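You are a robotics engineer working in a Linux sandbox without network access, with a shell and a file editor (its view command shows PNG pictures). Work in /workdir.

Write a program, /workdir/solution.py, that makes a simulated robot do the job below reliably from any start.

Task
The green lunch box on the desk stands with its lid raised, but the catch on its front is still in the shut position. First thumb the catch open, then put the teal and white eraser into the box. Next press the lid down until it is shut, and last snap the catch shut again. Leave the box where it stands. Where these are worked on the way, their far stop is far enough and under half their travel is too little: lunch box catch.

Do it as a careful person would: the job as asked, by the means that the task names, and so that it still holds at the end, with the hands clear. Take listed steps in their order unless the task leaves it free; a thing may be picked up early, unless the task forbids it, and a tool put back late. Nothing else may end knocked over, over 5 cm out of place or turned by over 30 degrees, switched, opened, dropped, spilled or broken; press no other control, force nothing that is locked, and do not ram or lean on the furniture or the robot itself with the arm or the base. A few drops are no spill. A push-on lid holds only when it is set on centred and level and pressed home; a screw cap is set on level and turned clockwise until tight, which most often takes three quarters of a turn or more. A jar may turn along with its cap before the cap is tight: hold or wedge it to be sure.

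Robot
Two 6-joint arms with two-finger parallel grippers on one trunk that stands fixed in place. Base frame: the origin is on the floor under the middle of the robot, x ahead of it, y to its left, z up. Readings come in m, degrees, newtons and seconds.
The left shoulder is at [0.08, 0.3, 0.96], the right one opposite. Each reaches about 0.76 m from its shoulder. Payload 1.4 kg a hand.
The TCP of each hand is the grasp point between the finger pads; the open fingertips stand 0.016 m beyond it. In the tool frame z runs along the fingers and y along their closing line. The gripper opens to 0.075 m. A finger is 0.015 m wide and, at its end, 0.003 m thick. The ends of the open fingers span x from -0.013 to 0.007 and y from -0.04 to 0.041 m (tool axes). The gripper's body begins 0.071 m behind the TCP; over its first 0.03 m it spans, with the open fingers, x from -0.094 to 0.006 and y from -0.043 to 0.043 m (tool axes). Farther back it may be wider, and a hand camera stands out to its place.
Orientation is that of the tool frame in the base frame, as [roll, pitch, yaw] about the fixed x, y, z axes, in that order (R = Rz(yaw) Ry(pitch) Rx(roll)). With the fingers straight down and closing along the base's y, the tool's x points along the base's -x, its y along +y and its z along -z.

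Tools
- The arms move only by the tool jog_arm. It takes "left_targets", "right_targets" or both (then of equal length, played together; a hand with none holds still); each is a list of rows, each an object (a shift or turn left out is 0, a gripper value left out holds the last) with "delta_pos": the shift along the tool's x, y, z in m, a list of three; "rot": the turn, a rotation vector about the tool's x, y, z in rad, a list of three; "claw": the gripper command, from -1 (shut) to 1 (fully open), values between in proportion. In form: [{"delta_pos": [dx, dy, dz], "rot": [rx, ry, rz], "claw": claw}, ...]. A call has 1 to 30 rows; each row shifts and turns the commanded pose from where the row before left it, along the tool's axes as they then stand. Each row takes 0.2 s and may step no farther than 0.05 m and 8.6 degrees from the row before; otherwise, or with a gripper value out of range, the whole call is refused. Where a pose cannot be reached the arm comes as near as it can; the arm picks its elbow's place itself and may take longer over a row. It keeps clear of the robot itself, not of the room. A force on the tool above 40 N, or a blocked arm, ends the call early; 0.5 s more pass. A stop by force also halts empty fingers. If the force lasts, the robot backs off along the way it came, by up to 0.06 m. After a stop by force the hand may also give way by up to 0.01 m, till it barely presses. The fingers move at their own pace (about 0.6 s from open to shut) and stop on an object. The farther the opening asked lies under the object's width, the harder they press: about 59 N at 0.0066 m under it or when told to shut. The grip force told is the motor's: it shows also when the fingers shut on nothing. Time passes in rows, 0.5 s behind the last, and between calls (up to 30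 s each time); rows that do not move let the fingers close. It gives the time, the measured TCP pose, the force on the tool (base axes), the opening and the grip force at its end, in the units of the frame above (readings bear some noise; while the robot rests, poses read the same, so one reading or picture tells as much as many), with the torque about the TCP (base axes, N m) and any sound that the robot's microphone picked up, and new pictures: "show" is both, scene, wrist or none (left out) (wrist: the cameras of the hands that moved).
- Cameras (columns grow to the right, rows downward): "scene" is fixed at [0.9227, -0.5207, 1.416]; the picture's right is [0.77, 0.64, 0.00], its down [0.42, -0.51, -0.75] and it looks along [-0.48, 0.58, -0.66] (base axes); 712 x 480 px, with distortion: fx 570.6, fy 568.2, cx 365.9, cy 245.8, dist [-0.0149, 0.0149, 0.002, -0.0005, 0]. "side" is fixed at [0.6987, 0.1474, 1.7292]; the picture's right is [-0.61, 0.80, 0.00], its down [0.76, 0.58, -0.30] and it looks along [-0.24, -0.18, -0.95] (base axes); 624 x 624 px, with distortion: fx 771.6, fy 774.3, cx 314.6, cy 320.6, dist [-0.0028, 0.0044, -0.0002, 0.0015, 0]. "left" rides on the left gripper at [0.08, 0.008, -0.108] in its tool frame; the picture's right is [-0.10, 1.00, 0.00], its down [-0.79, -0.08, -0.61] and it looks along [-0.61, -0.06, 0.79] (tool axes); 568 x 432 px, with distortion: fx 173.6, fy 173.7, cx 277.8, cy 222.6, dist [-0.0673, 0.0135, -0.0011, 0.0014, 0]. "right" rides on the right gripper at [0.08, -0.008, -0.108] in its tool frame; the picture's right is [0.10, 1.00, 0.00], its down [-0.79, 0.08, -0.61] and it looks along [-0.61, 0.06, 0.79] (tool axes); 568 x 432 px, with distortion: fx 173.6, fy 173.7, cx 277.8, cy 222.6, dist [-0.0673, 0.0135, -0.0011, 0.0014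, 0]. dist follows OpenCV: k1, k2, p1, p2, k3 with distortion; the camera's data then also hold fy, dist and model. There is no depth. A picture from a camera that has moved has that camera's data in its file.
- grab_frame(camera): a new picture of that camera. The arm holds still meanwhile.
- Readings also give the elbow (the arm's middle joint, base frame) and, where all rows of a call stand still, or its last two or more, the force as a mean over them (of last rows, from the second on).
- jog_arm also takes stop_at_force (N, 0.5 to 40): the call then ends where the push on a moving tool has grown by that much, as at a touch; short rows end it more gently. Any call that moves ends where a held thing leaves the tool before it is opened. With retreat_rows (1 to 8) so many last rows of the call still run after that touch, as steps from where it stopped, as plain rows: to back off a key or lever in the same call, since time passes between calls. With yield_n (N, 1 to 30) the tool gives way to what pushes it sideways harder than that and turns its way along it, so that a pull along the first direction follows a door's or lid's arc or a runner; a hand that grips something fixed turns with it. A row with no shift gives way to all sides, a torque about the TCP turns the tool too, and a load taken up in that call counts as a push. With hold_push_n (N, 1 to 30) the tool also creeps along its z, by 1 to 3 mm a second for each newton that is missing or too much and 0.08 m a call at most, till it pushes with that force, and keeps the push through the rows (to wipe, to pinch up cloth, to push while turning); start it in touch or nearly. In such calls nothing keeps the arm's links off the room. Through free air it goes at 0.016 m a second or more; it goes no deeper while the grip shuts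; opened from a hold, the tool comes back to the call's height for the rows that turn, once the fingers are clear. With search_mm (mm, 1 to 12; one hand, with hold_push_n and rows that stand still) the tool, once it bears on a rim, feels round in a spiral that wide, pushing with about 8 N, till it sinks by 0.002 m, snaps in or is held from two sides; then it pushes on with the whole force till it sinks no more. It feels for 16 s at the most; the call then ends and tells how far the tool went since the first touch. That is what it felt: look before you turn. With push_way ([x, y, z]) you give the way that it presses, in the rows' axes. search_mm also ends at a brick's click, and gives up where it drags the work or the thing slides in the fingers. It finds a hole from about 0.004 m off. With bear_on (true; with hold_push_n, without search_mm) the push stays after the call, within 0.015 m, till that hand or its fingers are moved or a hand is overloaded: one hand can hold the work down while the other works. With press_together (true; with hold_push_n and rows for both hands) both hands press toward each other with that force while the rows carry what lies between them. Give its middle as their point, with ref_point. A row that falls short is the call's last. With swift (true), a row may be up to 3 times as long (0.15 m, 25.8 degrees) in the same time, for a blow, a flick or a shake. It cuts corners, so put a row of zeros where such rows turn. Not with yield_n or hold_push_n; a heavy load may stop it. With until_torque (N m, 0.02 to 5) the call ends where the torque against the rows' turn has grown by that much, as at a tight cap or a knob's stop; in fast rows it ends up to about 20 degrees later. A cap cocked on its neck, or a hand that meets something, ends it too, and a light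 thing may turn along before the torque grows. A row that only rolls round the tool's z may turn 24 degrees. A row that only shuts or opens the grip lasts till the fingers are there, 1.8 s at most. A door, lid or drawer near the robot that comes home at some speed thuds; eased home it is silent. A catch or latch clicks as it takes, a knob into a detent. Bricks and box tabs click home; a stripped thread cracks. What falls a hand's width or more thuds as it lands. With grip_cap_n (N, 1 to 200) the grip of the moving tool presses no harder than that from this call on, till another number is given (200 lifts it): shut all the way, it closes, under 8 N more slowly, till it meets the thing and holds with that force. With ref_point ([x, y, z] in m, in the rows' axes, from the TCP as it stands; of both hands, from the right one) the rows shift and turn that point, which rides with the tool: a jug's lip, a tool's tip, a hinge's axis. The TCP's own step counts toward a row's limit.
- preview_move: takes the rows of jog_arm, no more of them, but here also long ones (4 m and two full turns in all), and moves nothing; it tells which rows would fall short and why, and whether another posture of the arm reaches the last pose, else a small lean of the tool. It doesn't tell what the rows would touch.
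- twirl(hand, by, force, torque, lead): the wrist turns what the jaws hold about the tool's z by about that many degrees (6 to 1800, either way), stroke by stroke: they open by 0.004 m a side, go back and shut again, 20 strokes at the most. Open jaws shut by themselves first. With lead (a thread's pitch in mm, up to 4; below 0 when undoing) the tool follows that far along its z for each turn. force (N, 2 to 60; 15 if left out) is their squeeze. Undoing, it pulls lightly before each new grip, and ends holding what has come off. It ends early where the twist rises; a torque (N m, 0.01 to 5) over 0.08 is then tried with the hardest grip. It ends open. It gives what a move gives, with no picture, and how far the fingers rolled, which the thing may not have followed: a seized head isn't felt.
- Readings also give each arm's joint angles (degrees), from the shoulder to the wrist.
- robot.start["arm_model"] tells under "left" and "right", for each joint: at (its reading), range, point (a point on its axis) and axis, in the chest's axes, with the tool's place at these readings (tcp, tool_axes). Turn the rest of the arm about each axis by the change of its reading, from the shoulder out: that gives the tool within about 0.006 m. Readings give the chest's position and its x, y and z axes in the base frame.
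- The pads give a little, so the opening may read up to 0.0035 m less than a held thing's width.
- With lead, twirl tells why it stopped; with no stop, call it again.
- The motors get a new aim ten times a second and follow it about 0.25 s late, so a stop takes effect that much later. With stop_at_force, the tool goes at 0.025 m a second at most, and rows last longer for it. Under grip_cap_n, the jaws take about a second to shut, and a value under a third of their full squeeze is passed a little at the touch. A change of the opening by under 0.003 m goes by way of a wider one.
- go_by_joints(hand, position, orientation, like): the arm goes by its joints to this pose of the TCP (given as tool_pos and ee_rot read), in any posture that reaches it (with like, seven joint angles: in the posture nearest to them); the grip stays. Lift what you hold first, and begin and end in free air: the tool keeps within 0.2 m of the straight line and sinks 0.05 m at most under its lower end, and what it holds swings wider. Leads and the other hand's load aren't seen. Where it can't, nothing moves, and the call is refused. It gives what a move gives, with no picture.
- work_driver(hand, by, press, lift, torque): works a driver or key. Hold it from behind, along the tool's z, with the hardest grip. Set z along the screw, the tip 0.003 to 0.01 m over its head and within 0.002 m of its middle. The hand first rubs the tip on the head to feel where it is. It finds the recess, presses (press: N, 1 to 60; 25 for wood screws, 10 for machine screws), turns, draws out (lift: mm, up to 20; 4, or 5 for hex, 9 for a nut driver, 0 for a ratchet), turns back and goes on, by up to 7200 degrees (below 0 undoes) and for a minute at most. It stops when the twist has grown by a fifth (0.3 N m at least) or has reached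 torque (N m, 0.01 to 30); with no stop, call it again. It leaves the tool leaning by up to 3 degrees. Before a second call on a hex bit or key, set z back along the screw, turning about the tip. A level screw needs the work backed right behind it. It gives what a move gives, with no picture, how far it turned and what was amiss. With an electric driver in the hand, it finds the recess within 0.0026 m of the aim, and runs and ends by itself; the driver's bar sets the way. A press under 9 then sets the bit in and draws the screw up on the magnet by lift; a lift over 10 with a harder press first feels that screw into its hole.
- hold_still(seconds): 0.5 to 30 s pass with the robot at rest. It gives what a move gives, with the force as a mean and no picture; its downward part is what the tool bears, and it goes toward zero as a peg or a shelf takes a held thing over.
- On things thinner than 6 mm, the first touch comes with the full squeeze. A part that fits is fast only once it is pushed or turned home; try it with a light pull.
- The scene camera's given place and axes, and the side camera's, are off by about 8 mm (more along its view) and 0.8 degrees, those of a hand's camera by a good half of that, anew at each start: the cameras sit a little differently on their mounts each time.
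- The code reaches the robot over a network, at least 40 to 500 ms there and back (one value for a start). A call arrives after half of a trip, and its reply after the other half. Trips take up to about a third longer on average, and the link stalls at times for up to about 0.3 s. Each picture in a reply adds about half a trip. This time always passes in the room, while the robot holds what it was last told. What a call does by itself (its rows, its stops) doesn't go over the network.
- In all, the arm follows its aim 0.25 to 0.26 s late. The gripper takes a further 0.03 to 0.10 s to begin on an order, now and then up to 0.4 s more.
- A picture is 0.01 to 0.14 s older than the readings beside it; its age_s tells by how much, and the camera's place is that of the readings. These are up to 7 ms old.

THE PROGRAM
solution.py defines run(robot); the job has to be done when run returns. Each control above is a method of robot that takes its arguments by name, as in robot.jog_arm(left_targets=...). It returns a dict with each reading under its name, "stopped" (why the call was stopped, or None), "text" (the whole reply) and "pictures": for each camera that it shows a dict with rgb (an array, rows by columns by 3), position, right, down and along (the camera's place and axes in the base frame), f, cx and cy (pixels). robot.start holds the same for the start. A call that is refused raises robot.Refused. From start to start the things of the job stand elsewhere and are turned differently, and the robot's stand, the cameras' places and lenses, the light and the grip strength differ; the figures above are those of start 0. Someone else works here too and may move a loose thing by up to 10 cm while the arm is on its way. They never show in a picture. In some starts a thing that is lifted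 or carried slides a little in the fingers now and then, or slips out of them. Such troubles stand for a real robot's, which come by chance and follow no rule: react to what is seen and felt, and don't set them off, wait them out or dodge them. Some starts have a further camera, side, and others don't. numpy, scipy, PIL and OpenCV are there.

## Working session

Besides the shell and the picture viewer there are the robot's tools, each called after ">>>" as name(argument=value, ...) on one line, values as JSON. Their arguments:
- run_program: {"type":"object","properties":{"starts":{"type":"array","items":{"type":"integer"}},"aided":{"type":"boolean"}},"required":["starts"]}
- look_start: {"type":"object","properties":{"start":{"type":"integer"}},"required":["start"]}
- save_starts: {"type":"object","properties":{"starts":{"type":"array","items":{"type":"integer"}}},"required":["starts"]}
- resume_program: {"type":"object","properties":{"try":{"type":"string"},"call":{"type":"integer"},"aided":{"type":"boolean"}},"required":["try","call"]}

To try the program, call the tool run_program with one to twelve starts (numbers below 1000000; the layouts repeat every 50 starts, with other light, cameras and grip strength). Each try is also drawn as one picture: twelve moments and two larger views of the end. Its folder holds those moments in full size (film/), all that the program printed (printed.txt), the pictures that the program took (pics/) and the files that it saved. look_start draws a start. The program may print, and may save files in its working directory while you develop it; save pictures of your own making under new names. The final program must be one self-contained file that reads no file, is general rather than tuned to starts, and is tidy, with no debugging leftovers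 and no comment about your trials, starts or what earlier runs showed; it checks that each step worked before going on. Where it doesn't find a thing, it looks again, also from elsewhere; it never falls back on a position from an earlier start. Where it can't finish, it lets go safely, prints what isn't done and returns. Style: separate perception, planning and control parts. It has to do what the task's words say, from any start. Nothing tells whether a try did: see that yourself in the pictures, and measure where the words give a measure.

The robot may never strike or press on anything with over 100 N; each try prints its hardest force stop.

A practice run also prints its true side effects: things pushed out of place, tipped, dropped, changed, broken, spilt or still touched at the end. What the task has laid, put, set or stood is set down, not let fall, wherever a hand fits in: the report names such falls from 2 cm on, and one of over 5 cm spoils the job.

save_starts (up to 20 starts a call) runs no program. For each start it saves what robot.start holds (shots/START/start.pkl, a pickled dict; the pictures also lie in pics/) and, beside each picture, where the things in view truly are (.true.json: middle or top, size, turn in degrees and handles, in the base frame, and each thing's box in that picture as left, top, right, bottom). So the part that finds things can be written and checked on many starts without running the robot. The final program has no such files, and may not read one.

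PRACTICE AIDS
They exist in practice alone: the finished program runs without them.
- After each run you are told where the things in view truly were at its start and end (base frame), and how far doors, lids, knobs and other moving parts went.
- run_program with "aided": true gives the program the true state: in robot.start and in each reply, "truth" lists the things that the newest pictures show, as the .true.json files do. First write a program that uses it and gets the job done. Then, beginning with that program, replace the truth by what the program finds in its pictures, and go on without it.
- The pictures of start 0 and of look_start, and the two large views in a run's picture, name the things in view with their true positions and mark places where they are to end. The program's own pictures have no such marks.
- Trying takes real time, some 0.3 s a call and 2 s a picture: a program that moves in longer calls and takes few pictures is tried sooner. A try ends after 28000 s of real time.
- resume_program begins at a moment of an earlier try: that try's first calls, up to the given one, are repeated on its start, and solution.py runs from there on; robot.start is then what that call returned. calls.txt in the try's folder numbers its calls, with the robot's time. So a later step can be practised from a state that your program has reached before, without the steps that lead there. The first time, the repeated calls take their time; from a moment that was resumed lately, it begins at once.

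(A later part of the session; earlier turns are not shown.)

```bash
cd /workdir; cat > dev/mont.py <<'E'
import sys,cv2,numpy as np
def mont(ims,cols,w=None):
    if w: ims=[cv2.resize(i,(w,int(i.shape[0]*w/i.shape[1])),interpolation=cv2.INTER_AREA if w<i.shape[1] else cv2.INTER_CUBIC) for i in ims]
    H=max(i.shape[0] for i in ims);W=max(i.shape[1] for i in ims)
    rows=(len(ims)+cols-1)//cols
    o=np.zeros((rows*H,cols*W,3),np.uint8)
    for k,i in enumerate(ims): o[k//cols*H:k//cols*H+i.shape[0],k%cols*W:k%cols*W+i.shape[1]]=i
    return o
if __name__=='__main__':
    out=sys.argv[1];cols=int(sys.argv[2]);w=int(sys.argv[3])
    ims=[]
    for f in sys.argv[4:]:
        i=cv2.imread(f)
        cv2.putText(i,f[-32:],(5,18),0,0.55,(0,255,255),2);ims.append(i)
    cv2.imwrite(out,mont(ims,cols,w or None))
E
python3 dev/mont.py dev/m1.png 4 480 shots/{1,2,3,4,5,6,7,8,9,10,11,12}/pics/000_scene.png
python3 - <<'E'
import pickle
import numpy as np
np.set_printoptions(precision=2,suppress=True)
for s in range(35):
    st=pickle.load(open(f'/workdir/shots/{s}/start.pkl','rb'))
    p=st['pictures']
    print(s,*[(c,p[c]['position'],p[c]['along'],p[c]['f'],p[c]['rgb'].shape[:2]) for c in ('scene','side')],p['left']['f'],p['left']['rgb'].shape)
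E
```

```text
0 ('scene', array([ 0.92, -0.52,  1.42]), array([-0.48,  0.58, -0.66]), 570.6, (480, 712)) ('side', array([0.7 , 0.15, 1.73]), array([-0.24, -0.18, -0.95]), 771.6, (624, 624)) 173.6 (432, 568, 3)
1 ('scene', array([0.83, 0.06, 1.58]), array([-0.57, -0.05, -0.82]), 649.8, (480, 712)) ('side', array([0.26, 0.02, 1.72]), array([ 0.19, -0.02, -0.98]), 718.6, (624, 624)) 173.6 (432, 568, 3)
2 ('scene', array([ 0.82, -0.13,  1.57]), array([-0.54,  0.19, -0.82]), 582.9, (480, 712)) ('side', array([0.5 , 0.29, 2.05]), array([-0.15, -0.24, -0.96]), 850.5, (624, 624)) 173.6 (432, 568, 3)
3 ('scene', array([0.94, 0.49, 1.36]), array([-0.54, -0.65, -0.54]), 575.8, (480, 712)) ('side', array([0.9 , 0.17, 2.01]), array([-0.35, -0.16, -0.92]), 850.5, (624, 624)) 173.6 (432, 568, 3)
4 ('scene', array([ 0.77, -0.55,  1.46]), array([-0.37,  0.64, -0.67]), 649.1, (480, 712)) ('side', array([0.65, 0.33, 2.06]), array([-0.17, -0.26, -0.95]), 850.5, (624, 624)) 173.6 (432, 568, 3)
5 ('scene', array([ 0.72, -0.35,  1.58]), array([-0.36,  0.42, -0.83]), 557.5, (480, 712)) ('side', array([0.58, 0.06, 2.07]), array([-0.14, -0.  , -0.99]), 850.5, (624, 624)) 173.6 (432, 568, 3)
6 ('scene', array([0.8 , 0.54, 1.43]), array([-0.38, -0.68, -0.62]), 589.5, (480, 712)) ('side', array([0.74, 0.21, 2.06]), array([-0.24, -0.19, -0.95]), 850.5, (624, 624)) 173.6 (432, 568, 3)
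7 ('scene', array([ 0.79, -0.53,  1.35]), array([-0.48,  0.66, -0.58]), 589.0, (480, 712)) ('side', array([0.11, 0.  , 1.69]), array([ 0.41, -0.01, -0.91]), 708.0, (624, 624)) 173.6 (432, 568, 3)
8 ('scene', array([0.94, 0.02, 1.57]), array([-0.65, -0.04, -0.76]), 649.8, (480, 712)) ('side', array([0.65, 0.25, 2.08]), array([-0.2 , -0.22, -0.95]), 850.5, (624, 624)) 173.6 (432, 568, 3)
9 ('scene', array([ 0.68, -0.45,  1.58]), array([-0.3 ,  0.49, -0.82]), 552.8, (480, 712)) ('side', array([0.61, 0.15, 1.73]), array([-0.24, -0.19, -0.95]), 727.6, (624, 624)) 173.6 (432, 568, 3)
10 ('scene', array([0.95, 0.19, 1.63]), array([-0.56, -0.33, -0.76]), 649.8, (480, 712)) ('side', array([ 0.72, -0.2 ,  2.12]), array([-0.23,  0.09, -0.97]), 850.5, (624, 624)) 173.6 (432, 568, 3)
11 ('scene', array([ 0.88, -0.23,  1.67]), array([-0.43,  0.22, -0.87]), 596.0, (480, 712)) ('side', array([0.74, 0.12, 2.14]), array([-0.24, -0.13, -0.96]), 850.5, (624, 624)) 173.6 (432, 568, 3)
12 ('scene', array([0.91, 0.2 , 1.6 ]), array([-0.54, -0.22, -0.81]), 649.8, (480, 712)) ('side', array([ 0.65, -0.09,  2.1 ]), array([-0.13,  0.1 , -0.99]), 850.5, (624, 624)) 173.6 (432, 568, 3)
13 ('scene', array([ 0.86, -0.28,  1.59]), array([-0.47,  0.3 , -0.83]), 586.0, (480, 712)) ('side', array([0.77, 0.16, 2.08]), array([-0.32, -0.14, -0.94]), 850.5, (624, 624)) 173.6 (432, 568, 3)
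14 ('scene', array([0.82, 0.23, 1.58]), array([-0.49, -0.32, -0.81]), 589.0, (480, 712)) ('side', array([0.49, 0.1 , 2.1 ]), array([-0.05, -0.1 , -0.99]), 850.5, (624, 624)) 173.6 (432, 568, 3)
15 ('scene', array([0.82, 0.52, 1.43]), array([-0.44, -0.64, -0.63]), 517.0, (480, 712)) ('side', array([ 0.62, -0.19,  1.72]), array([-0.16,  0.2 , -0.97]), 680.7, (624, 624)) 173.6 (432, 568, 3)
16 ('scene', array([ 0.03, -0.29,  1.58]), array([ 0.52,  0.37, -0.77]), 649.8, (480, 712)) ('side', array([ 0.71, -0.08,  1.72]), array([-0.3 ,  0.09, -0.95]), 848.2, (624, 624)) 173.6 (432, 568, 3)
17 ('scene', array([0.16, 0.47, 1.64]), array([ 0.26, -0.58, -0.77]), 499.2, (480, 712)) ('side', array([ 0.78, -0.29,  2.09]), array([-0.23,  0.18, -0.96]), 850.5, (624, 624)) 173.6 (432, 568, 3)
18 ('scene', array([ 0.92, -0.34,  1.5 ]), array([-0.51,  0.45, -0.73]), 620.6, (480, 712)) ('side', array([0.84, 0.13, 2.04]), array([-0.33, -0.07, -0.94]), 850.5, (624, 624)) 173.6 (432, 568, 3)
19 ('scene', array([ 0.73, -0.3 ,  1.61]), array([-0.39,  0.32, -0.86]), 564.9, (480, 712)) ('side', array([0.5 , 0.43, 2.02]), array([-0.11, -0.37, -0.92]), 850.5, (624, 624)) 173.6 (432, 568, 3)
20 ('scene', array([ 0.88, -0.15,  1.63]), array([-0.52,  0.18, -0.84]), 614.4, (480, 712)) ('side', array([ 0.51, -0.16,  2.15]), array([-0.1 ,  0.11, -0.99]), 850.5, (624, 624)) 173.6 (432, 568, 3)
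21 ('scene', array([ 1.04, -0.85,  1.56]), array([-0.49,  0.65, -0.58]), 649.8, (480, 712)) ('side', array([0.67, 0.02, 2.16]), array([-0.2 , -0.06, -0.98]), 850.5, (624, 624)) 173.6 (432, 568, 3)
22 ('scene', array([0.77, 0.44, 1.48]), array([-0.43, -0.56, -0.71]), 549.4, (480, 712)) ('side', array([ 0.76, -0.05,  2.04]), array([-0.31,  0.1 , -0.94]), 850.5, (624, 624)) 173.6 (432, 568, 3)
23 ('scene', array([0.97, 0.05, 1.55]), array([-0.63, -0.01, -0.78]), 637.9, (480, 712)) ('side', array([ 0.61, -0.12,  2.09]), array([-0.15,  0.13, -0.98]), 850.5, (624, 624)) 173.6 (432, 568, 3)
24 ('scene', array([ 0.69, -0.39,  1.61]), array([-0.33,  0.39, -0.86]), 594.7, (480, 712)) ('side', array([0.58, 0.31, 2.08]), array([-0.16, -0.28, -0.95]), 850.5, (624, 624)) 173.6 (432, 568, 3)
25 ('scene', array([ 0.91, -0.51,  1.44]), array([-0.54,  0.51, -0.67]), 561.3, (480, 712)) ('side', array([0.64, 0.21, 1.76]), array([-0.21, -0.32, -0.92]), 850.5, (624, 624)) 173.6 (432, 568, 3)
26 ('scene', array([0.83, 0.6 , 1.42]), array([-0.46, -0.72, -0.52]), 649.8, (480, 712)) ('side', array([ 0.68, -0.03,  2.15]), array([-0.2 , -0.04, -0.98]), 850.5, (624, 624)) 173.6 (432, 568, 3)
27 ('scene', array([0.96, 0.48, 1.41]), array([-0.53, -0.65, -0.55]), 614.6, (480, 712)) ('side', array([0.36, 0.04, 1.79]), array([ 0.17, -0.13, -0.98]), 850.5, (624, 624)) 173.6 (432, 568, 3)
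28 ('scene', array([0.46, 0.45, 1.64]), array([-0.13, -0.55, -0.83]), 646.9, (480, 712)) ('side', array([0.52, 0.01, 2.13]), array([-0.17, -0.04, -0.98]), 850.5, (624, 624)) 173.6 (432, 568, 3)
29 ('scene', array([ 0.21, -0.41,  1.59]), array([ 0.33,  0.45, -0.83]), 575.7, (480, 712)) ('side', array([ 0.77, -0.14,  2.06]), array([-0.22,  0.12, -0.97]), 850.5, (624, 624)) 173.6 (432, 568, 3)
30 ('scene', array([1.  , 0.22, 1.51]), array([-0.68, -0.32, -0.65]), 649.8, (480, 712)) ('side', array([ 0.56, -0.02,  2.15]), array([-0.16, -0.02, -0.99]), 850.5, (624, 624)) 173.6 (432, 568, 3)
31 ('scene', array([0.94, 0.14, 1.55]), array([-0.64, -0.16, -0.75]), 648.5, (480, 712)) ('side', array([ 0.63, -0.09,  2.1 ]), array([-0.18,  0.11, -0.98]), 850.5, (624, 624)) 173.6 (432, 568, 3)
32 ('scene', array([ 0.76, -0.34,  1.6 ]), array([-0.44,  0.41, -0.8 ]), 566.4, (480, 712)) ('side', array([ 0.06, -0.04,  2.12]), array([ 0.24,  0.05, -0.97]), 850.5, (624, 624)) 173.6 (432, 568, 3)
33 ('scene', array([ 1.05, -0.46,  1.83]), array([-0.5 ,  0.35, -0.79]), 649.8, (480, 712)) ('side', array([0.69, 0.13, 1.71]), array([-0.32, -0.19, -0.93]), 846.8, (624, 624)) 173.6 (432, 568, 3)
34 ('scene', array([ 0.76, -0.45,  1.56]), array([-0.36,  0.5 , -0.79]), 554.9, (480, 712)) ('side', array([0.53, 0.06, 1.78]), array([-0.17, -0.02, -0.98]), 839.0, (624, 624)) 173.6 (432, 568, 3)
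```

View /workdir/dev/m1.png

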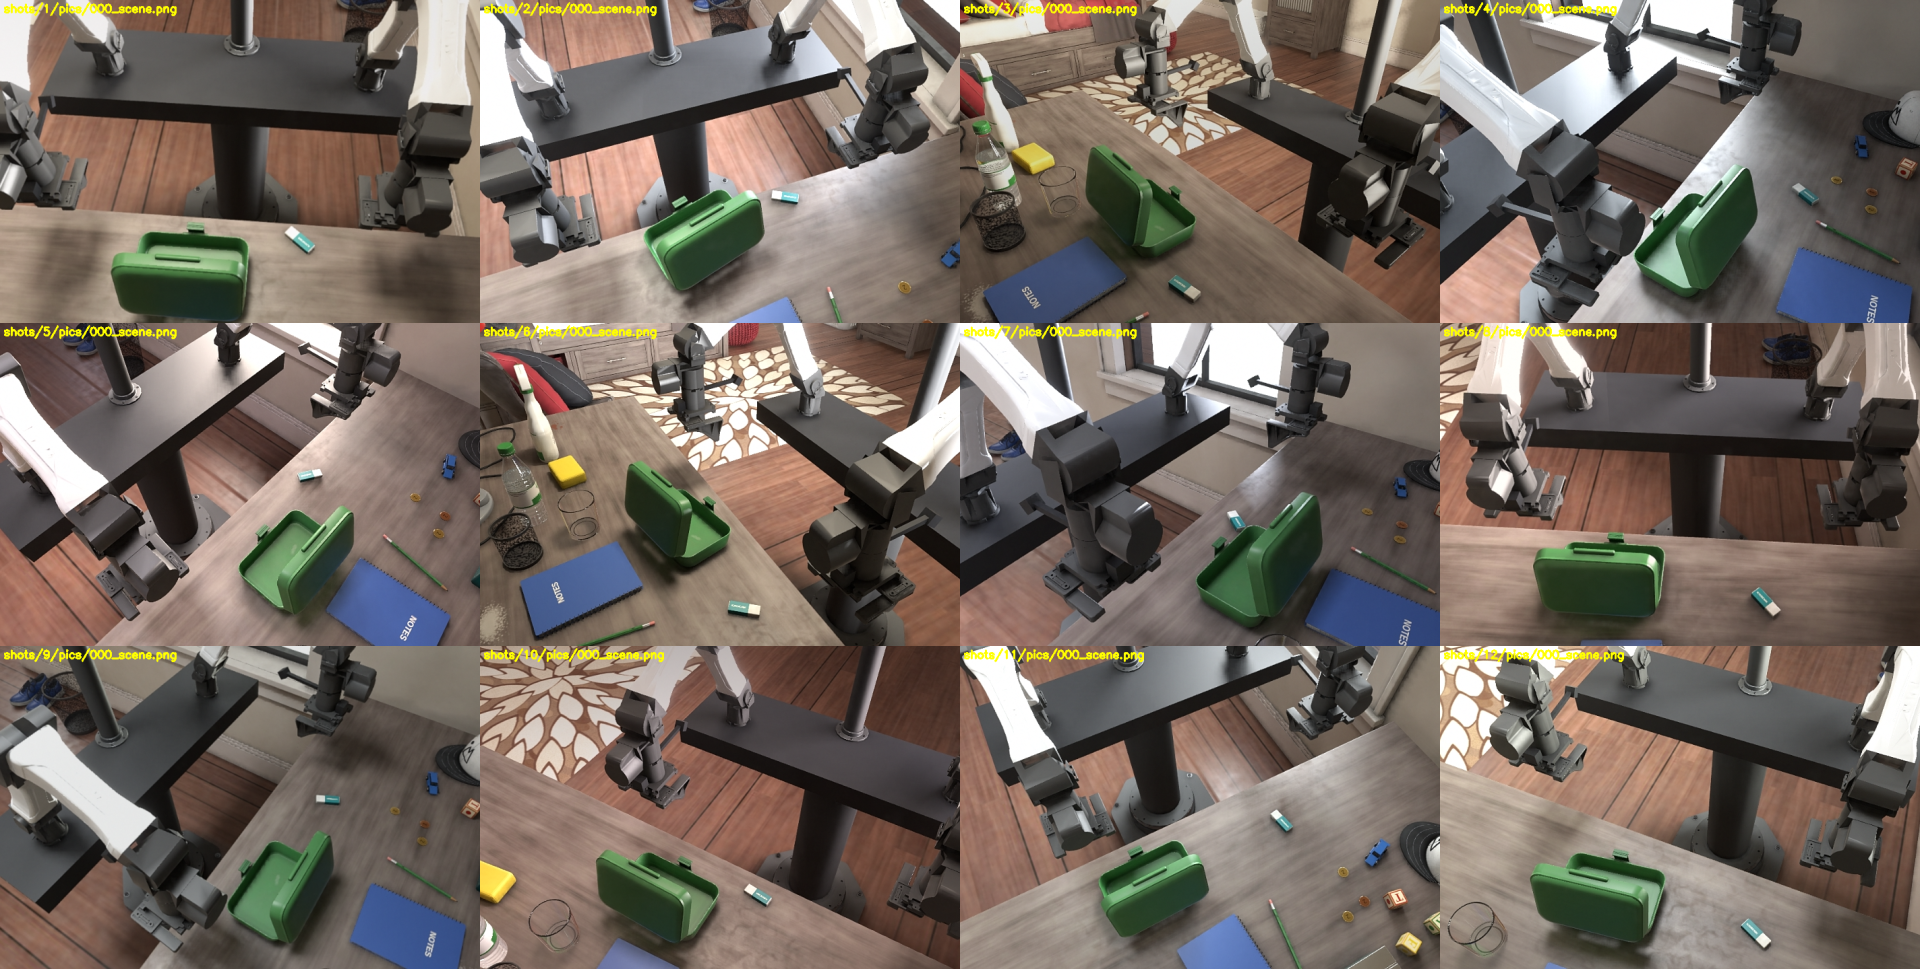

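```bash
cd /workdir; cat > dev/crop.py <<'E'
import json,cv2,sys,numpy as np
sys.path.insert(0,'dev')
from mont import mont
ims=[]
for s,c in [(0,'scene'),(7,'scene'),(4,'scene'),(16,'scene'),(17,'scene'),(29,'scene'),(28,'scene'),(7,'side')]:
    T={t['name']:t for t in json.load(open(f'shots/{s}/pics/000_{c}.true.json'))['things']}
    b=T['lunch box']['box'];l=T['lunch box lid']['box']
    x=(min(b[0],l[0])+max(b[2],l[2]))//2;y=(min(b[1],l[1])+max(b[3],l[3]))//2
    i=cv2.imread(f'shots/{s}/pics/000_{c}.png')
    i=cv2.copyMakeBorder(i,120,120,120,120,0)
    ims.append(i[y:y+240,x:x+240])
cv2.imwrite('dev/m1.png',mont(ims,4,480))
E
python3 dev/crop.py
```

```text
(no output)
```

View /workdir/dev/m1.png

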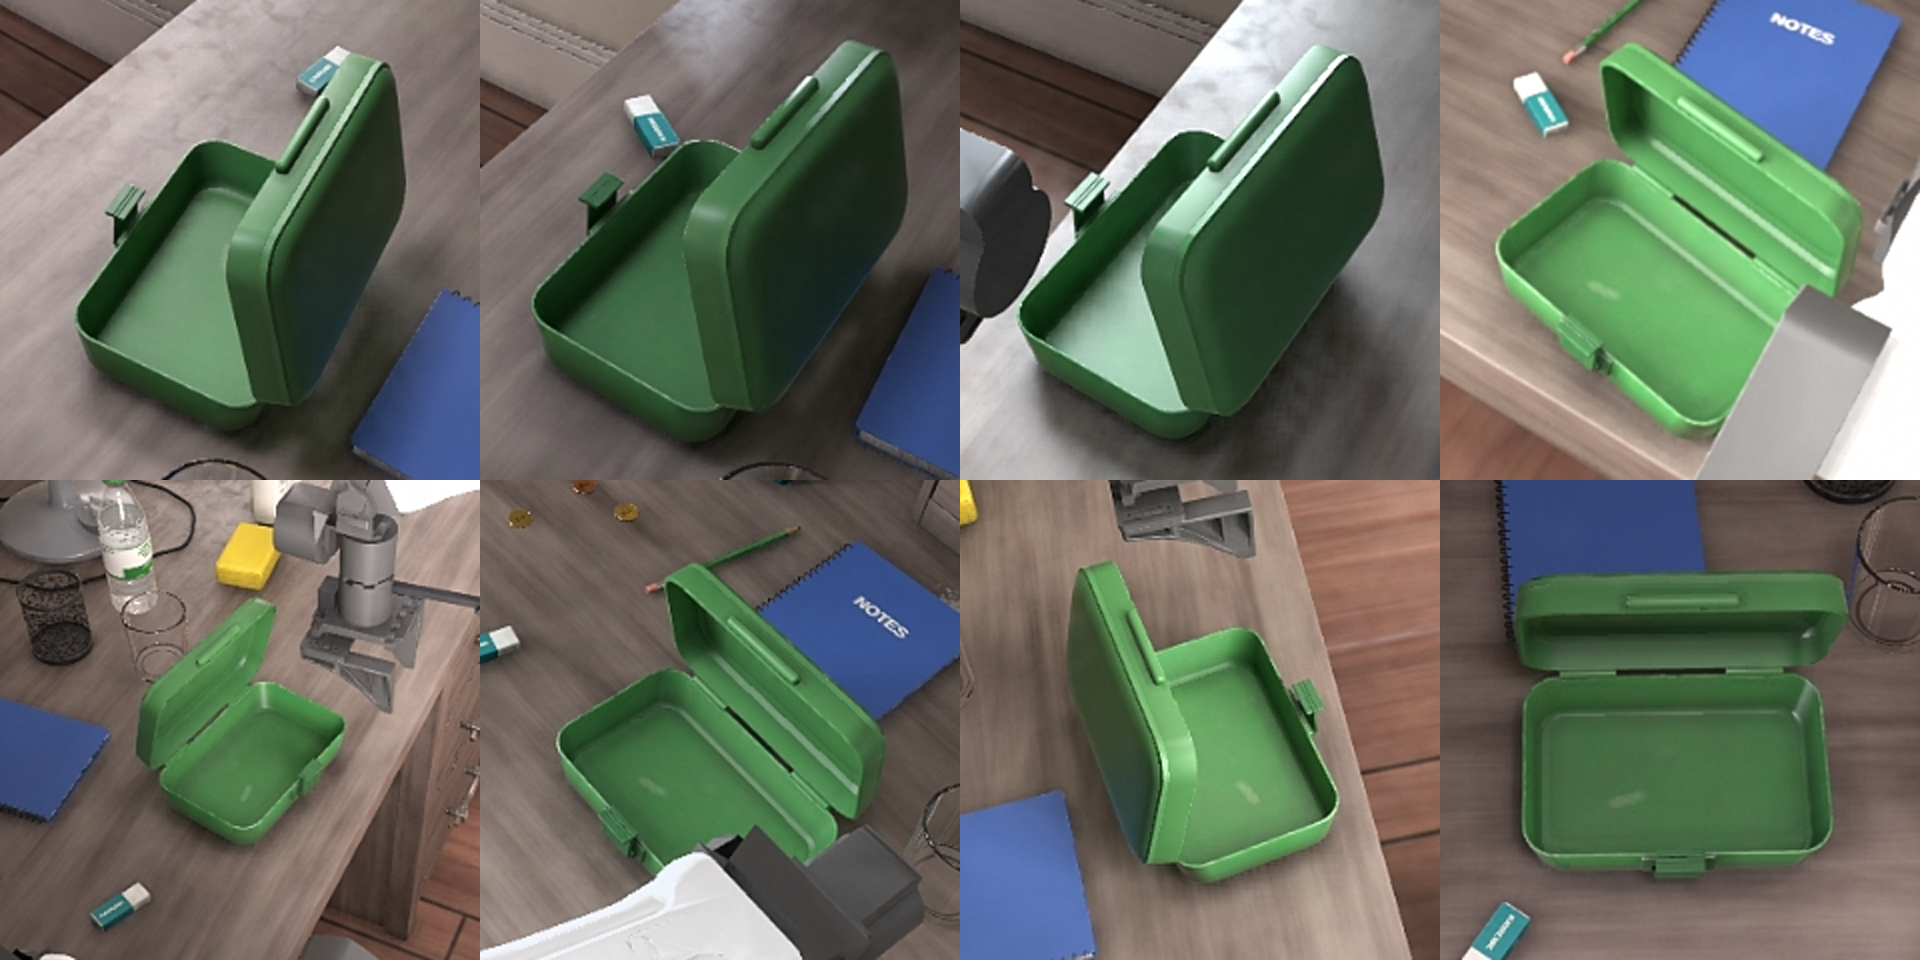

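```bash
cd /workdir; cat > dev/kin.py <<'E'
import numpy as np
from scipy.spatial.transform import Rotation as Rot
def rotv(v): return Rot.from_rotvec(v).as_matrix()
def logr(R): return Rot.from_matrix(R).as_rotvec()
def rpy(e): return Rot.from_euler('xyz',e,degrees=True).as_matrix()
def Rz(a): return rotv([0,0,np.radians(a)])
def Ry(a): return rotv([0,np.radians(a),0])
DOWN=np.diag([-1.,1,-1])
def aim(az,tilt,roll=0): return Rz(az)@Ry(-tilt)@DOWN@Rz(roll)
class Chain:
    USED=[0,1,3,4,5,6]
    def __init__(s,start,side):
        m=start['arm_model'][side];o=np.array(start['chest position']);A=np.array(start['chest axes']).T
        u=s.USED
        s.at=np.array(m['at'])[u];s.axis=np.array(m['axis'])[u]@A.T;s.axis/=np.linalg.norm(s.axis,axis=1)[:,None]
        s.point=np.array(m['point'])[u]@A.T+o;s.lim=np.array(m['range'])[u]
        s.tcp=A@m['tcp']+o;s.R=Rot.from_matrix(A@np.array(m['tool_axes']).T).as_matrix()
    def fk(s,q):
        R=np.eye(3);t=np.zeros(3);ax=[];pt=[]
        for a,p,d in zip(s.axis,s.point,np.radians(q-s.at)):
            ax.append(R@a);pt.append(R@p+t)
            Q=rotv(a*d);t=t+R@(p-Q@p);R=R@Q
        return R@s.tcp+t,R@s.R,np.array(ax),np.array(pt)
    def ik(s,p,R,q=None):
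        q=s.at.copy() if q is None else np.array(q,float)
        for i in range(60):
            pp,RR,ax,pt=s.fk(q)
            e=np.r_[p-pp,0.2*logr(R@RR.T)]
            if np.linalg.norm(e)<2e-4: break
            J=np.r_[np.cross(ax,pp-pt).T,0.2*ax.T]
            d=np.degrees(J.T@np.linalg.solve(J@J.T+1e-4*np.eye(6),e))
            d*=min(1,20/np.abs(d).max())
            q=np.clip(q+d,s.lim[:,0],s.lim[:,1])
        return q,np.linalg.norm(e)
E
cat > dev/t1.py <<'E'
import sys,pickle;sys.path.insert(0,'dev')
from kin import *
np.set_printoptions(precision=1,suppress=True)
st=pickle.load(open('shots/0/start.pkl','rb'))
c=Chain(st,'right')
print(aim(0,30)[:,2])
for z in (0.768,0.82,0.94):
  for roll in (0,90,-90):
    out=[]
    for tilt in (0,10,20,30,40,50,60,70,80,90):
        ok=[]
        q=None
        for r in np.arange(0.2,0.82,0.01):
            q,e=c.ik(np.array([0.06+r,-0.3,z]),aim(0,tilt,roll),q)
            if e<1e-3 and q[2]>15: ok.append(r)
            else: q=None
        out.append(f'{tilt}:{min(ok):.2f}-{max(ok):.2f}' if ok else f'{tilt}:-')
    print(z,roll,*out)
E
python3 dev/t1.py
```

```text
[ 0.5  0.  -0.9]
0.768 0 0:0.20-0.49 10:0.20-0.53 20:0.20-0.57 30:0.20-0.61 40:0.23-0.65 50:0.27-0.69 60:0.31-0.72 70:0.41-0.74 80:0.50-0.75 90:0.58-0.75
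0.768 90 0:0.20-0.53 10:0.20-0.57 20:0.20-0.61 30:0.22-0.65 40:0.26-0.68 50:0.28-0.71 60:0.36-0.73 70:0.45-0.74 80:0.53-0.74 90:0.59-0.73
0.768 -90 0:0.20-0.53 10:0.20-0.57 20:0.20-0.61 30:0.22-0.65 40:0.26-0.68 50:0.28-0.71 60:0.36-0.73 70:0.45-0.74 80:0.53-0.74 90:0.59-0.73
0.82 0 0:0.20-0.48 10:0.20-0.52 20:0.20-0.56 30:0.20-0.61 40:0.20-0.65 50:0.25-0.69 60:0.29-0.72 70:0.34-0.74 80:0.46-0.76 90:0.55-0.76
0.82 90 0:0.20-0.52 10:0.20-0.56 20:0.20-0.60 30:0.20-0.65 40:0.24-0.68 50:0.28-0.71 60:0.31-0.74 70:0.41-0.75 80:0.50-0.76 90:0.57-0.75
0.82 -90 0:0.20-0.52 10:0.20-0.56 20:0.20-0.60 30:0.20-0.65 40:0.24-0.68 50:0.28-0.71 60:0.31-0.74 70:0.40-0.75 80:0.50-0.76 90:0.57-0.75
0.94 0 0:0.20-0.42 10:0.20-0.48 20:0.20-0.52 30:0.20-0.57 40:0.20-0.62 50:0.20-0.66 60:0.20-0.70 70:0.21-0.73 80:0.31-0.76 90:0.35-0.77
0.94 90 0:0.20-0.46 10:0.20-0.52 20:0.20-0.57 30:0.20-0.61 40:0.20-0.66 50:0.20-0.70 60:0.20-0.73 70:0.30-0.75 80:0.34-0.77 90:0.47-0.77
0.94 -90 0:0.20-0.46 10:0.20-0.52 20:0.20-0.57 30:0.20-0.61 40:0.20-0.66 50:0.20-0.70 60:0.20-0.73 70:0.30-0.75 80:0.34-0.77 90:0.47-0.77
```

```bash
cd /workdir; cat > dev/lib0.py <<'E'
import pickle
np.set_printoptions(precision=4,suppress=True,linewidth=200)
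LOG=[]
class Arm:
    def __init__(s,robot,side):
        s.robot=robot;s.side=side;s.read(robot.start);s.p=s.mp.copy();s.R=s.mR.copy();s.claw=1.
        s.base=np.array([0.06,0.3 if side=='left' else -0.3])
    def read(s,r):
        s.r=r;s.mp=np.array(r[s.side+'_tool_pos']);s.mR=rpy(r[s.side+'_ee_rot']);s.F=np.array(r[s.side+'_wrist_force'])
    def rows(s,p,R,claw=None,step=0.03,rstep=7):
        n=max(1,int(np.ceil(max(np.linalg.norm(p-s.p)/step,np.degrees(np.linalg.norm(logr(s.R.T@R)))/rstep))))
        w=logr(s.R.T@R)/n;d=(p-s.p)/n;rows=[]
        if claw is not None:s.claw=claw
        for i in range(n):
            rows.append(dict(delta_pos=(s.R.T@d).tolist(),rot=w.tolist(),claw=s.claw));s.R=s.R@rotv(w)
        s.p=np.array(p,float);return rows
    def go(s,p,R=None,claw=None,step=0.03,rstep=7,tag='',**k):
        rows=s.rows(np.array(p,float),s.R.copy() if R is None else R,claw,step,rstep)
        while rows:
            kk=dict(k)
            if len(rows)>30: kk.pop('show',None)
            r=s.robot.jog_arm(**{s.side+'_targets':rows[:30]},**kk);rows=rows[30:]
        s.read(r)
        print(tag,s.side,'t',r['time'],'cmd',s.p,'err mm',(s.mp-s.p)*1000,'deg',np.degrees(logr(s.mR@s.R.T)).round(1),'F',s.F,'op',r[s.side+'_opening'],r['stopped'],r.get('sound'))
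        if r.get('pictures'): LOG.append((tag,s.side,r))
        return r
    def az(s,p): return np.degrees(np.arctan2(p[1]-s.base[1],p[0]-s.base[0]))
def truth(r): return {t['name']:t for t in r['truth']} if isinstance(r['truth'],list) else r['truth']
def save(): pickle.dump(LOG,open('log.pkl','wb'))
E
cat > dev/e1.py <<'E'
def run(robot):
    print(robot.start['truth'])
    T=truth(robot.start)
    b=T['lunch box'];yaw=b['yaw']+90;B=Rz(yaw);c=np.array(b['centre']);c[2]=0.76
    W=lambda u,v,z:c+B@[u,v,z]
    a=Arm(robot,'right')
    LOG.append(('start','',robot.start))
    r=a.go(a.p+[0,0,0.04],show='wrist');print(r['text']);print(r.keys())
    r=a.go(W(-0.12,0,0.14),aim(yaw,20),show='both');print(r['text'])
    a.go(W(-0.10,0,0.09),aim(yaw,20),claw=0,show='wrist')
    a.go(W(-0.06,0,0.09),aim(yaw,30),claw=-1,show='both')
    a.go(W(-0.06,0,0.09),aim(yaw,30),claw=1,show='wrist')
    a.go(W(-0.03,0,0.07),aim(yaw,30),claw=1,show='both')
    a.go(W(-0.06,-0.02,0.11),aim(yaw+45,30),claw=1,show='wrist')
    a.go(W(-0.09,-0.0,0.085),aim(yaw+80,35),claw=1,show='both')
    a.go(W(-0.10,0.02,0.075),aim(yaw+90,45),claw=1,show='both')
    save()
E
cat dev/kin.py dev/lib0.py dev/e1.py > solution.py
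```

```text
(no output)
```

>>> run_program(starts=[8], aided=true)

```text
start 8: the program ran to its end; ended at 14 s after 9 calls; force stops 0; side effects: none; picture: runs/003_start8/film.png
truly, at the start (base frame, m): lunch box catch middle [0.437, -0.15, 0.807], turned to 0.0 degrees (shut 0.0, open 80.0); eraser middle [0.541, 0.159, 0.766], turned 41.0 degrees; lunch box middle [0.515, -0.15, 0.781], turned -90.0 degrees; lunch box lid middle [0.589, -0.15, 0.881], turned to 75.0 degrees (shut 0.0, open 105.0); rear wheel middle [0.658, 0.36, 0.766], turned to 0.0 degrees (shut 0.0, open 360.0); toy car middle [0.665, 0.34, 0.773], turned -70.0 degrees; front wheel middle [0.672, 0.32, 0.766], turned to 0.0 degrees (shut 0.0, open 360.0); tumbler middle [0.73, -0.32, 0.806], turned -90.0 degrees; coin middle [0.7, 0.2, 0.761], turned -90.0 degrees; letter block middle [0.775, 0.3, 0.777], turned -102.0 degrees; notebook middle [0.74, -0.1, 0.766], turned -86.0 degrees; coin middle [0.78, 0.2, 0.761], turned -90.0 degrees; baseball cap middle [0.756, 0.487, 0.811], turned -65.0 degrees; sponge middle [0.72, -0.56, 0.778]; pencil middle [0.725, 0.04, 0.764], turned -8.0 degrees; coin middle [0.79, 0.145, 0.761], turned -90.0 degrees
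truly, at the end (base frame, m): lunch box catch middle [0.437, -0.15, 0.807], turned to 0.0 degrees (shut 0.0, open 80.0); eraser middle [0.541, 0.159, 0.766], turned 41.0 degrees; lunch box middle [0.515, -0.15, 0.781], turned -90.0 degrees; lunch box lid middle [0.589, -0.15, 0.881], turned to 75.0 degrees (shut 0.0, open 105.0); rear wheel middle [0.658, 0.36, 0.766], turned to 0.0 degrees (shut 0.0, open 360.0); toy car middle [0.665, 0.34, 0.773], turned -70.0 degrees; front wheel middle [0.672, 0.32, 0.766], turned to 0.0 degrees (shut 0.0, open 360.0); notebook middle [0.74, -0.1, 0.766], turned -86.0 degrees; coin middle [0.7, 0.2, 0.761], turned -90.0 degrees; pencil middle [0.725, 0.04, 0.764], turned -8.0 degrees; tumbler middle [0.73, -0.32, 0.806], turned -90.0 degrees; letter block middle [0.775, 0.3, 0.777], turned -102.0 degrees; coin middle [0.78, 0.2, 0.761], turned -90.0 degrees; baseball cap middle [0.756, 0.487, 0.811], turned -65.0 degrees; coin middle [0.79, 0.145, 0.761], turned -90.0 degrees
truly, parts that move: lunch box catch turns from 0 (shut) to 80 (open) degrees: 0 at the start, 0 to 0 on the way, 0 at the end; lunch box lid turns from 0 (shut) to 105 (open) degrees: 75 at the start, 75 to 75 on the way, 75 at the end; rear wheel turns from 0 (shut) to 360 (open) degrees: 0 at the start, 0 to 0 on the way, 0 at the end; front wheel turns from 0 (shut) to 360 (open) degrees: 0 at the start, 0 to 0 on the way, 0 at the end
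ue: [-0.01, -0.06, 0.03]
right_opening: 0.0749
right_finger_force: 0.0
right_joint angles: [0.1, 25.6, 0.0, 87.4, 67.7, 89.6, -0.2]
right_elbow: [0.1926, -0.3006, 1.1967]
right joints allow a turn about the tool's z of: [120.0, -120.0]
chest position: [0.0, -0.0, 0.96]
chest axes: [[1.0, 0.0, 0.0], [0.0, 1.0, 0.0], [0.0, 0.0, 1.0]]
dict_keys(['stopped', 'text', 'time', 'left_tool_pos', 'left_ee_rot', 'left_wrist_force', 'left_ft_torque', 'left_opening', 'left_finger_force', 'left_joint angles', 'left_elbow', 'right_tool_pos', 'right_ee_rot', 'right_wrist_force', 'right_ft_torque', 'right_opening', 'right_finger_force', 'right_joint angles', 'right_elbow', "right joints allow a turn about the tool's z of", 'chest position', 'chest axes', 'truth', 'pictures'])
 right t 3.0 cmd [ 0.395 -0.15   0.9  ] err mm [-0.1  1.4 -0.9] deg [0.3 0.8 0.2] F [4.9 1.8 0.3] op 0.0749 None None
time: 3.0
left_tool_pos: [0.3931, 0.3005, 0.8896]
left_ee_rot: [-179.6, -1.0, 180.0]
left_wrist_force: [-0.6, 0.5, -0.8]
left_ft_torque: [0.06, 0.01, -0.02]
left_opening: 0.075
left_finger_force: 0.0
left_joint angles: [-0.3, 26.6, 0.0, 92.6, 61.9, 89.6, -0.3]
left_elbow: [0.1982, 0.3011, 1.1939]
right_tool_pos: [0.3949, -0.1486, 0.8991]
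right_ee_rot: [179.7, 19.2, -179.9]
right_wrist_force: [4.9, 1.8, 0.3]
right_ft_torque: [-0.05, 0.11, 0.0]
right_opening: 0.0749
right_finger_force: 0.0
right_joint angles: [25.1, 15.7, 0.0, 104.9, 41.7, 97.7, 23.8]
right_elbow: [0.14, -0.2628, 1.2157]
right joints allow a turn about the tool's z of: [90.0, -150.0]
chest position: [0.0, -0.0, 0.96]
chest axes: [[1.0, 0.0, 0.0], [0.0, 1.0, 0.0], [0.0, 0.0, 1.0]]
 right t 4.2 cmd [ 0.415 -0.15   0.85 ] err mm [0.3 2.3 5.6] deg [ 0.3 -0.5  0. ] F [-0.9  1.4  2.6] op 0.038 None None
 right t 5.3 cmd [ 0.455 -0.15   0.85 ] err mm [-0.4  3.9  6.5] deg [ 0.9 -0.3  0.1] F [0.2 1.3 1.9] op 0.0002 None None
 right t 6.7 cmd [ 0.455 -0.15   0.85 ] err mm [-0.8  3.   5. ] deg [ 0.5 -0.2  0. ] F [-0.8 -0.5  2. ] op 0.0749 None None
 right t 7.8 cmd [ 0.485 -0.15   0.83 ] err mm [-3.8  1.2  2.9] deg [-0.1 -0.1 -0.1] F [-7.1 -1.9  2.2] op 0.0749 None None
 right t 10.1 cmd [ 0.455 -0.17   0.87 ] err mm [-2.7 -0.4 -7.3] deg [-0.7  0.9 -0.2] F [ 4.2  3.1 -1.9] op 0.0749 None None
 right t 12.1 cmd [ 0.425 -0.15   0.845] err mm [-0.4 -0.5  1.4] deg [-0.5 -0.1 -0.2] F [3.2 1.1 0. ] op 0.0749 None None
 right t 13.5 cmd [ 0.415 -0.13   0.835] err mm [0.3 1.  3.4] deg [-0.4 -0.4 -0.1] F [-4.8  0.8  0.7] op 0.0749 None None
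```

```bash
cd /workdir; ls -R runs/003_start8; cat runs/003_start8/calls.txt | cut -c1-200; head -c 2500 runs/003_start8/printed.txt; python3 dev/mont.py dev/m1.png 3 640 runs/003_start8/pics/*right.png
```

```text
runs/003_start8:
calls.txt
film
film.png
log.pkl
pics
printed.txt
solution.py

runs/003_start8/film:
00_0s.png
01_3s.png
02_3s.png
03_5s.png
04_5s.png
05_8s.png
06_8s.png
07_12s.png
08_12s.png
09_13s.png
10_13s.png
11_14s.png

runs/003_start8/pics:
000_left.json
000_left.png
000_right.json
000_right.png
000_scene.json
000_scene.png
000_side.json
000_side.png
001_right.json
001_right.png
002_right.json
002_right.png
002_scene.json
002_scene.png
003_right.json
003_right.png
004_right.json
004_right.png
004_scene.json
004_scene.png
005_right.json
005_right.png
006_right.json
006_right.png
006_scene.json
006_scene.png
007_right.json
007_right.png
008_right.json
008_right.png
008_scene.json
008_scene.png
009_right.json
009_right.png
009_scene.json
009_scene.png
1 1.1 s jog_arm
2 3.0 s jog_arm
3 4.2 s jog_arm
4 5.3 s jog_arm
5 6.7 s jog_arm
6 7.8 s jog_arm
7 10.1 s jog_arm
8 12.1 s jog_arm
9 13.5 s jog_arm
[{'name': 'lunch box catch', 'centre': [0.437, -0.15, 0.807], 'handles': [[0.431, -0.15, 0.817]], 'moves': 'turns', 'axis': [0.0, -1.0, 0.0], 'pivot': [0.443, -0.15, 0.79], 'now': 0.0, 'shut_open': [0.0, 80.0]}, {'name': 'eraser', 'centre': [0.541, 0.159, 0.766], 'size': [0.062, 0.022, 0.012], 'yaw': 41.0, 'tilt': 0, 'foot_top_z': [0.76, 0.772]}, {'name': 'lunch box', 'centre': [0.515, -0.15, 0.781], 'size': [0.21, 0.138, 0.043], 'yaw': -90.0, 'tilt': 0, 'foot_top_z': [0.76, 0.803]}, {'name': 'lunch box lid', 'centre': [0.589, -0.15, 0.881], 'handles': [[0.555, -0.15, 0.944]], 'moves': 'turns', 'axis': [0.0, 1.0, 0.0], 'pivot': [0.586, -0.15, 0.804], 'now': 75.0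, 'shut_open': [0.0, 105.0]}, {'name': 'rear wheel', 'centre': [0.658, 0.36, 0.766], 'moves': 'turns', 'axis': [0.94, 0.34, 0.0], 'pivot': [0.658, 0.36, 0.766], 'now': 0.0, 'shut_open': [0.0, 360.0]}, {'name': 'toy car', 'centre': [0.665, 0.34, 0.773], 'size': [0.072, 0.028, 0.018], 'yaw': -70.0, 'tilt': 0, 'foot_top_z': [0.764, 0.782]}, {'name': 'front wheel', 'centre': [0.672, 0.32, 0.766], 'moves': 'turns', 'axis': [0.94, 0.34, 0.0], 'pivot': [0.672, 0.32, 0.766], 'now': 0.0, 'shut_open': [0.0, 360.0]}, {'name': 'tumbler', 'centre': [0.73, -0.32, 0.806], 'size': [0.08, 0.078, 0.092], 'yaw': -90.0, 'tilt': 0, 'foot_top_z': [0.76, 0.852]}, {'name': 'coin', 'centre': [0.7, 0.2, 0.761], 'size': [0.024, 0.024, 0.002], 'yaw': -90.0, 'tilt': 0, 'foot_top_z': [0.76, 0.762]}, {'name': 'letter block', 'centre': [0.775, 0.3, 0.777], 'size': [0.034, 0.034, 0.034], 'yaw': -102.0, 'tilt': 0, 'foot_top_z': [0.76, 0.794]}, {'name': 'notebook', 'centre': [0.74, -0.1, 0.766], 'size': [0.155, 0.21, 0.013], 'yaw': -86.0, 'tilt': 0, 'foot_top_z': [0.76, 0.773]}, {'name': 'coin', 'centre': [0.78, 0.2, 0.761], 'size': [0.024, 0.024, 0.002], 'yaw': -90.0, 'tilt': 0, 'foot_top_z': [0.76, 0.762]}, {'name': 'baseball cap', 'centre': [0.756, 0.487, 0.811], 'size': [0.165, 0.237, 0.102], 'yaw': -65.0, 'tilt': 2, 'foot_top_z': [0.756, 0.866]}, {'name': 'sponge', 'centre': [0.72, -0.56, 0.778], 'corners': [[0.76, -0.608, 0.775], [0.745, -0.503, 0.78], [0.68, -0.512, 0.78], [0.695, -0.617, 0.78]], 'top_z': 0.795}, {'name': 'pencil', 'centre': [0.725, 0.04, 0.764], 'size': [0.172, 0.008, 0.008], 'yaw': -8.0, 'tilt': 0, 'foot_top_z': [0.76, 0.768]}, {'name': 'coin', 'centre': [0.79, 0.145, 0.761], 'size': [0.024, 0.024, 0.002], 'yaw': -90.0, 'tilt': 0, 'foot_top_z': [0.76, 0.762]}]
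 right t 1.1 cmd [ 0.3984 -0.299   0.9249] err m
```

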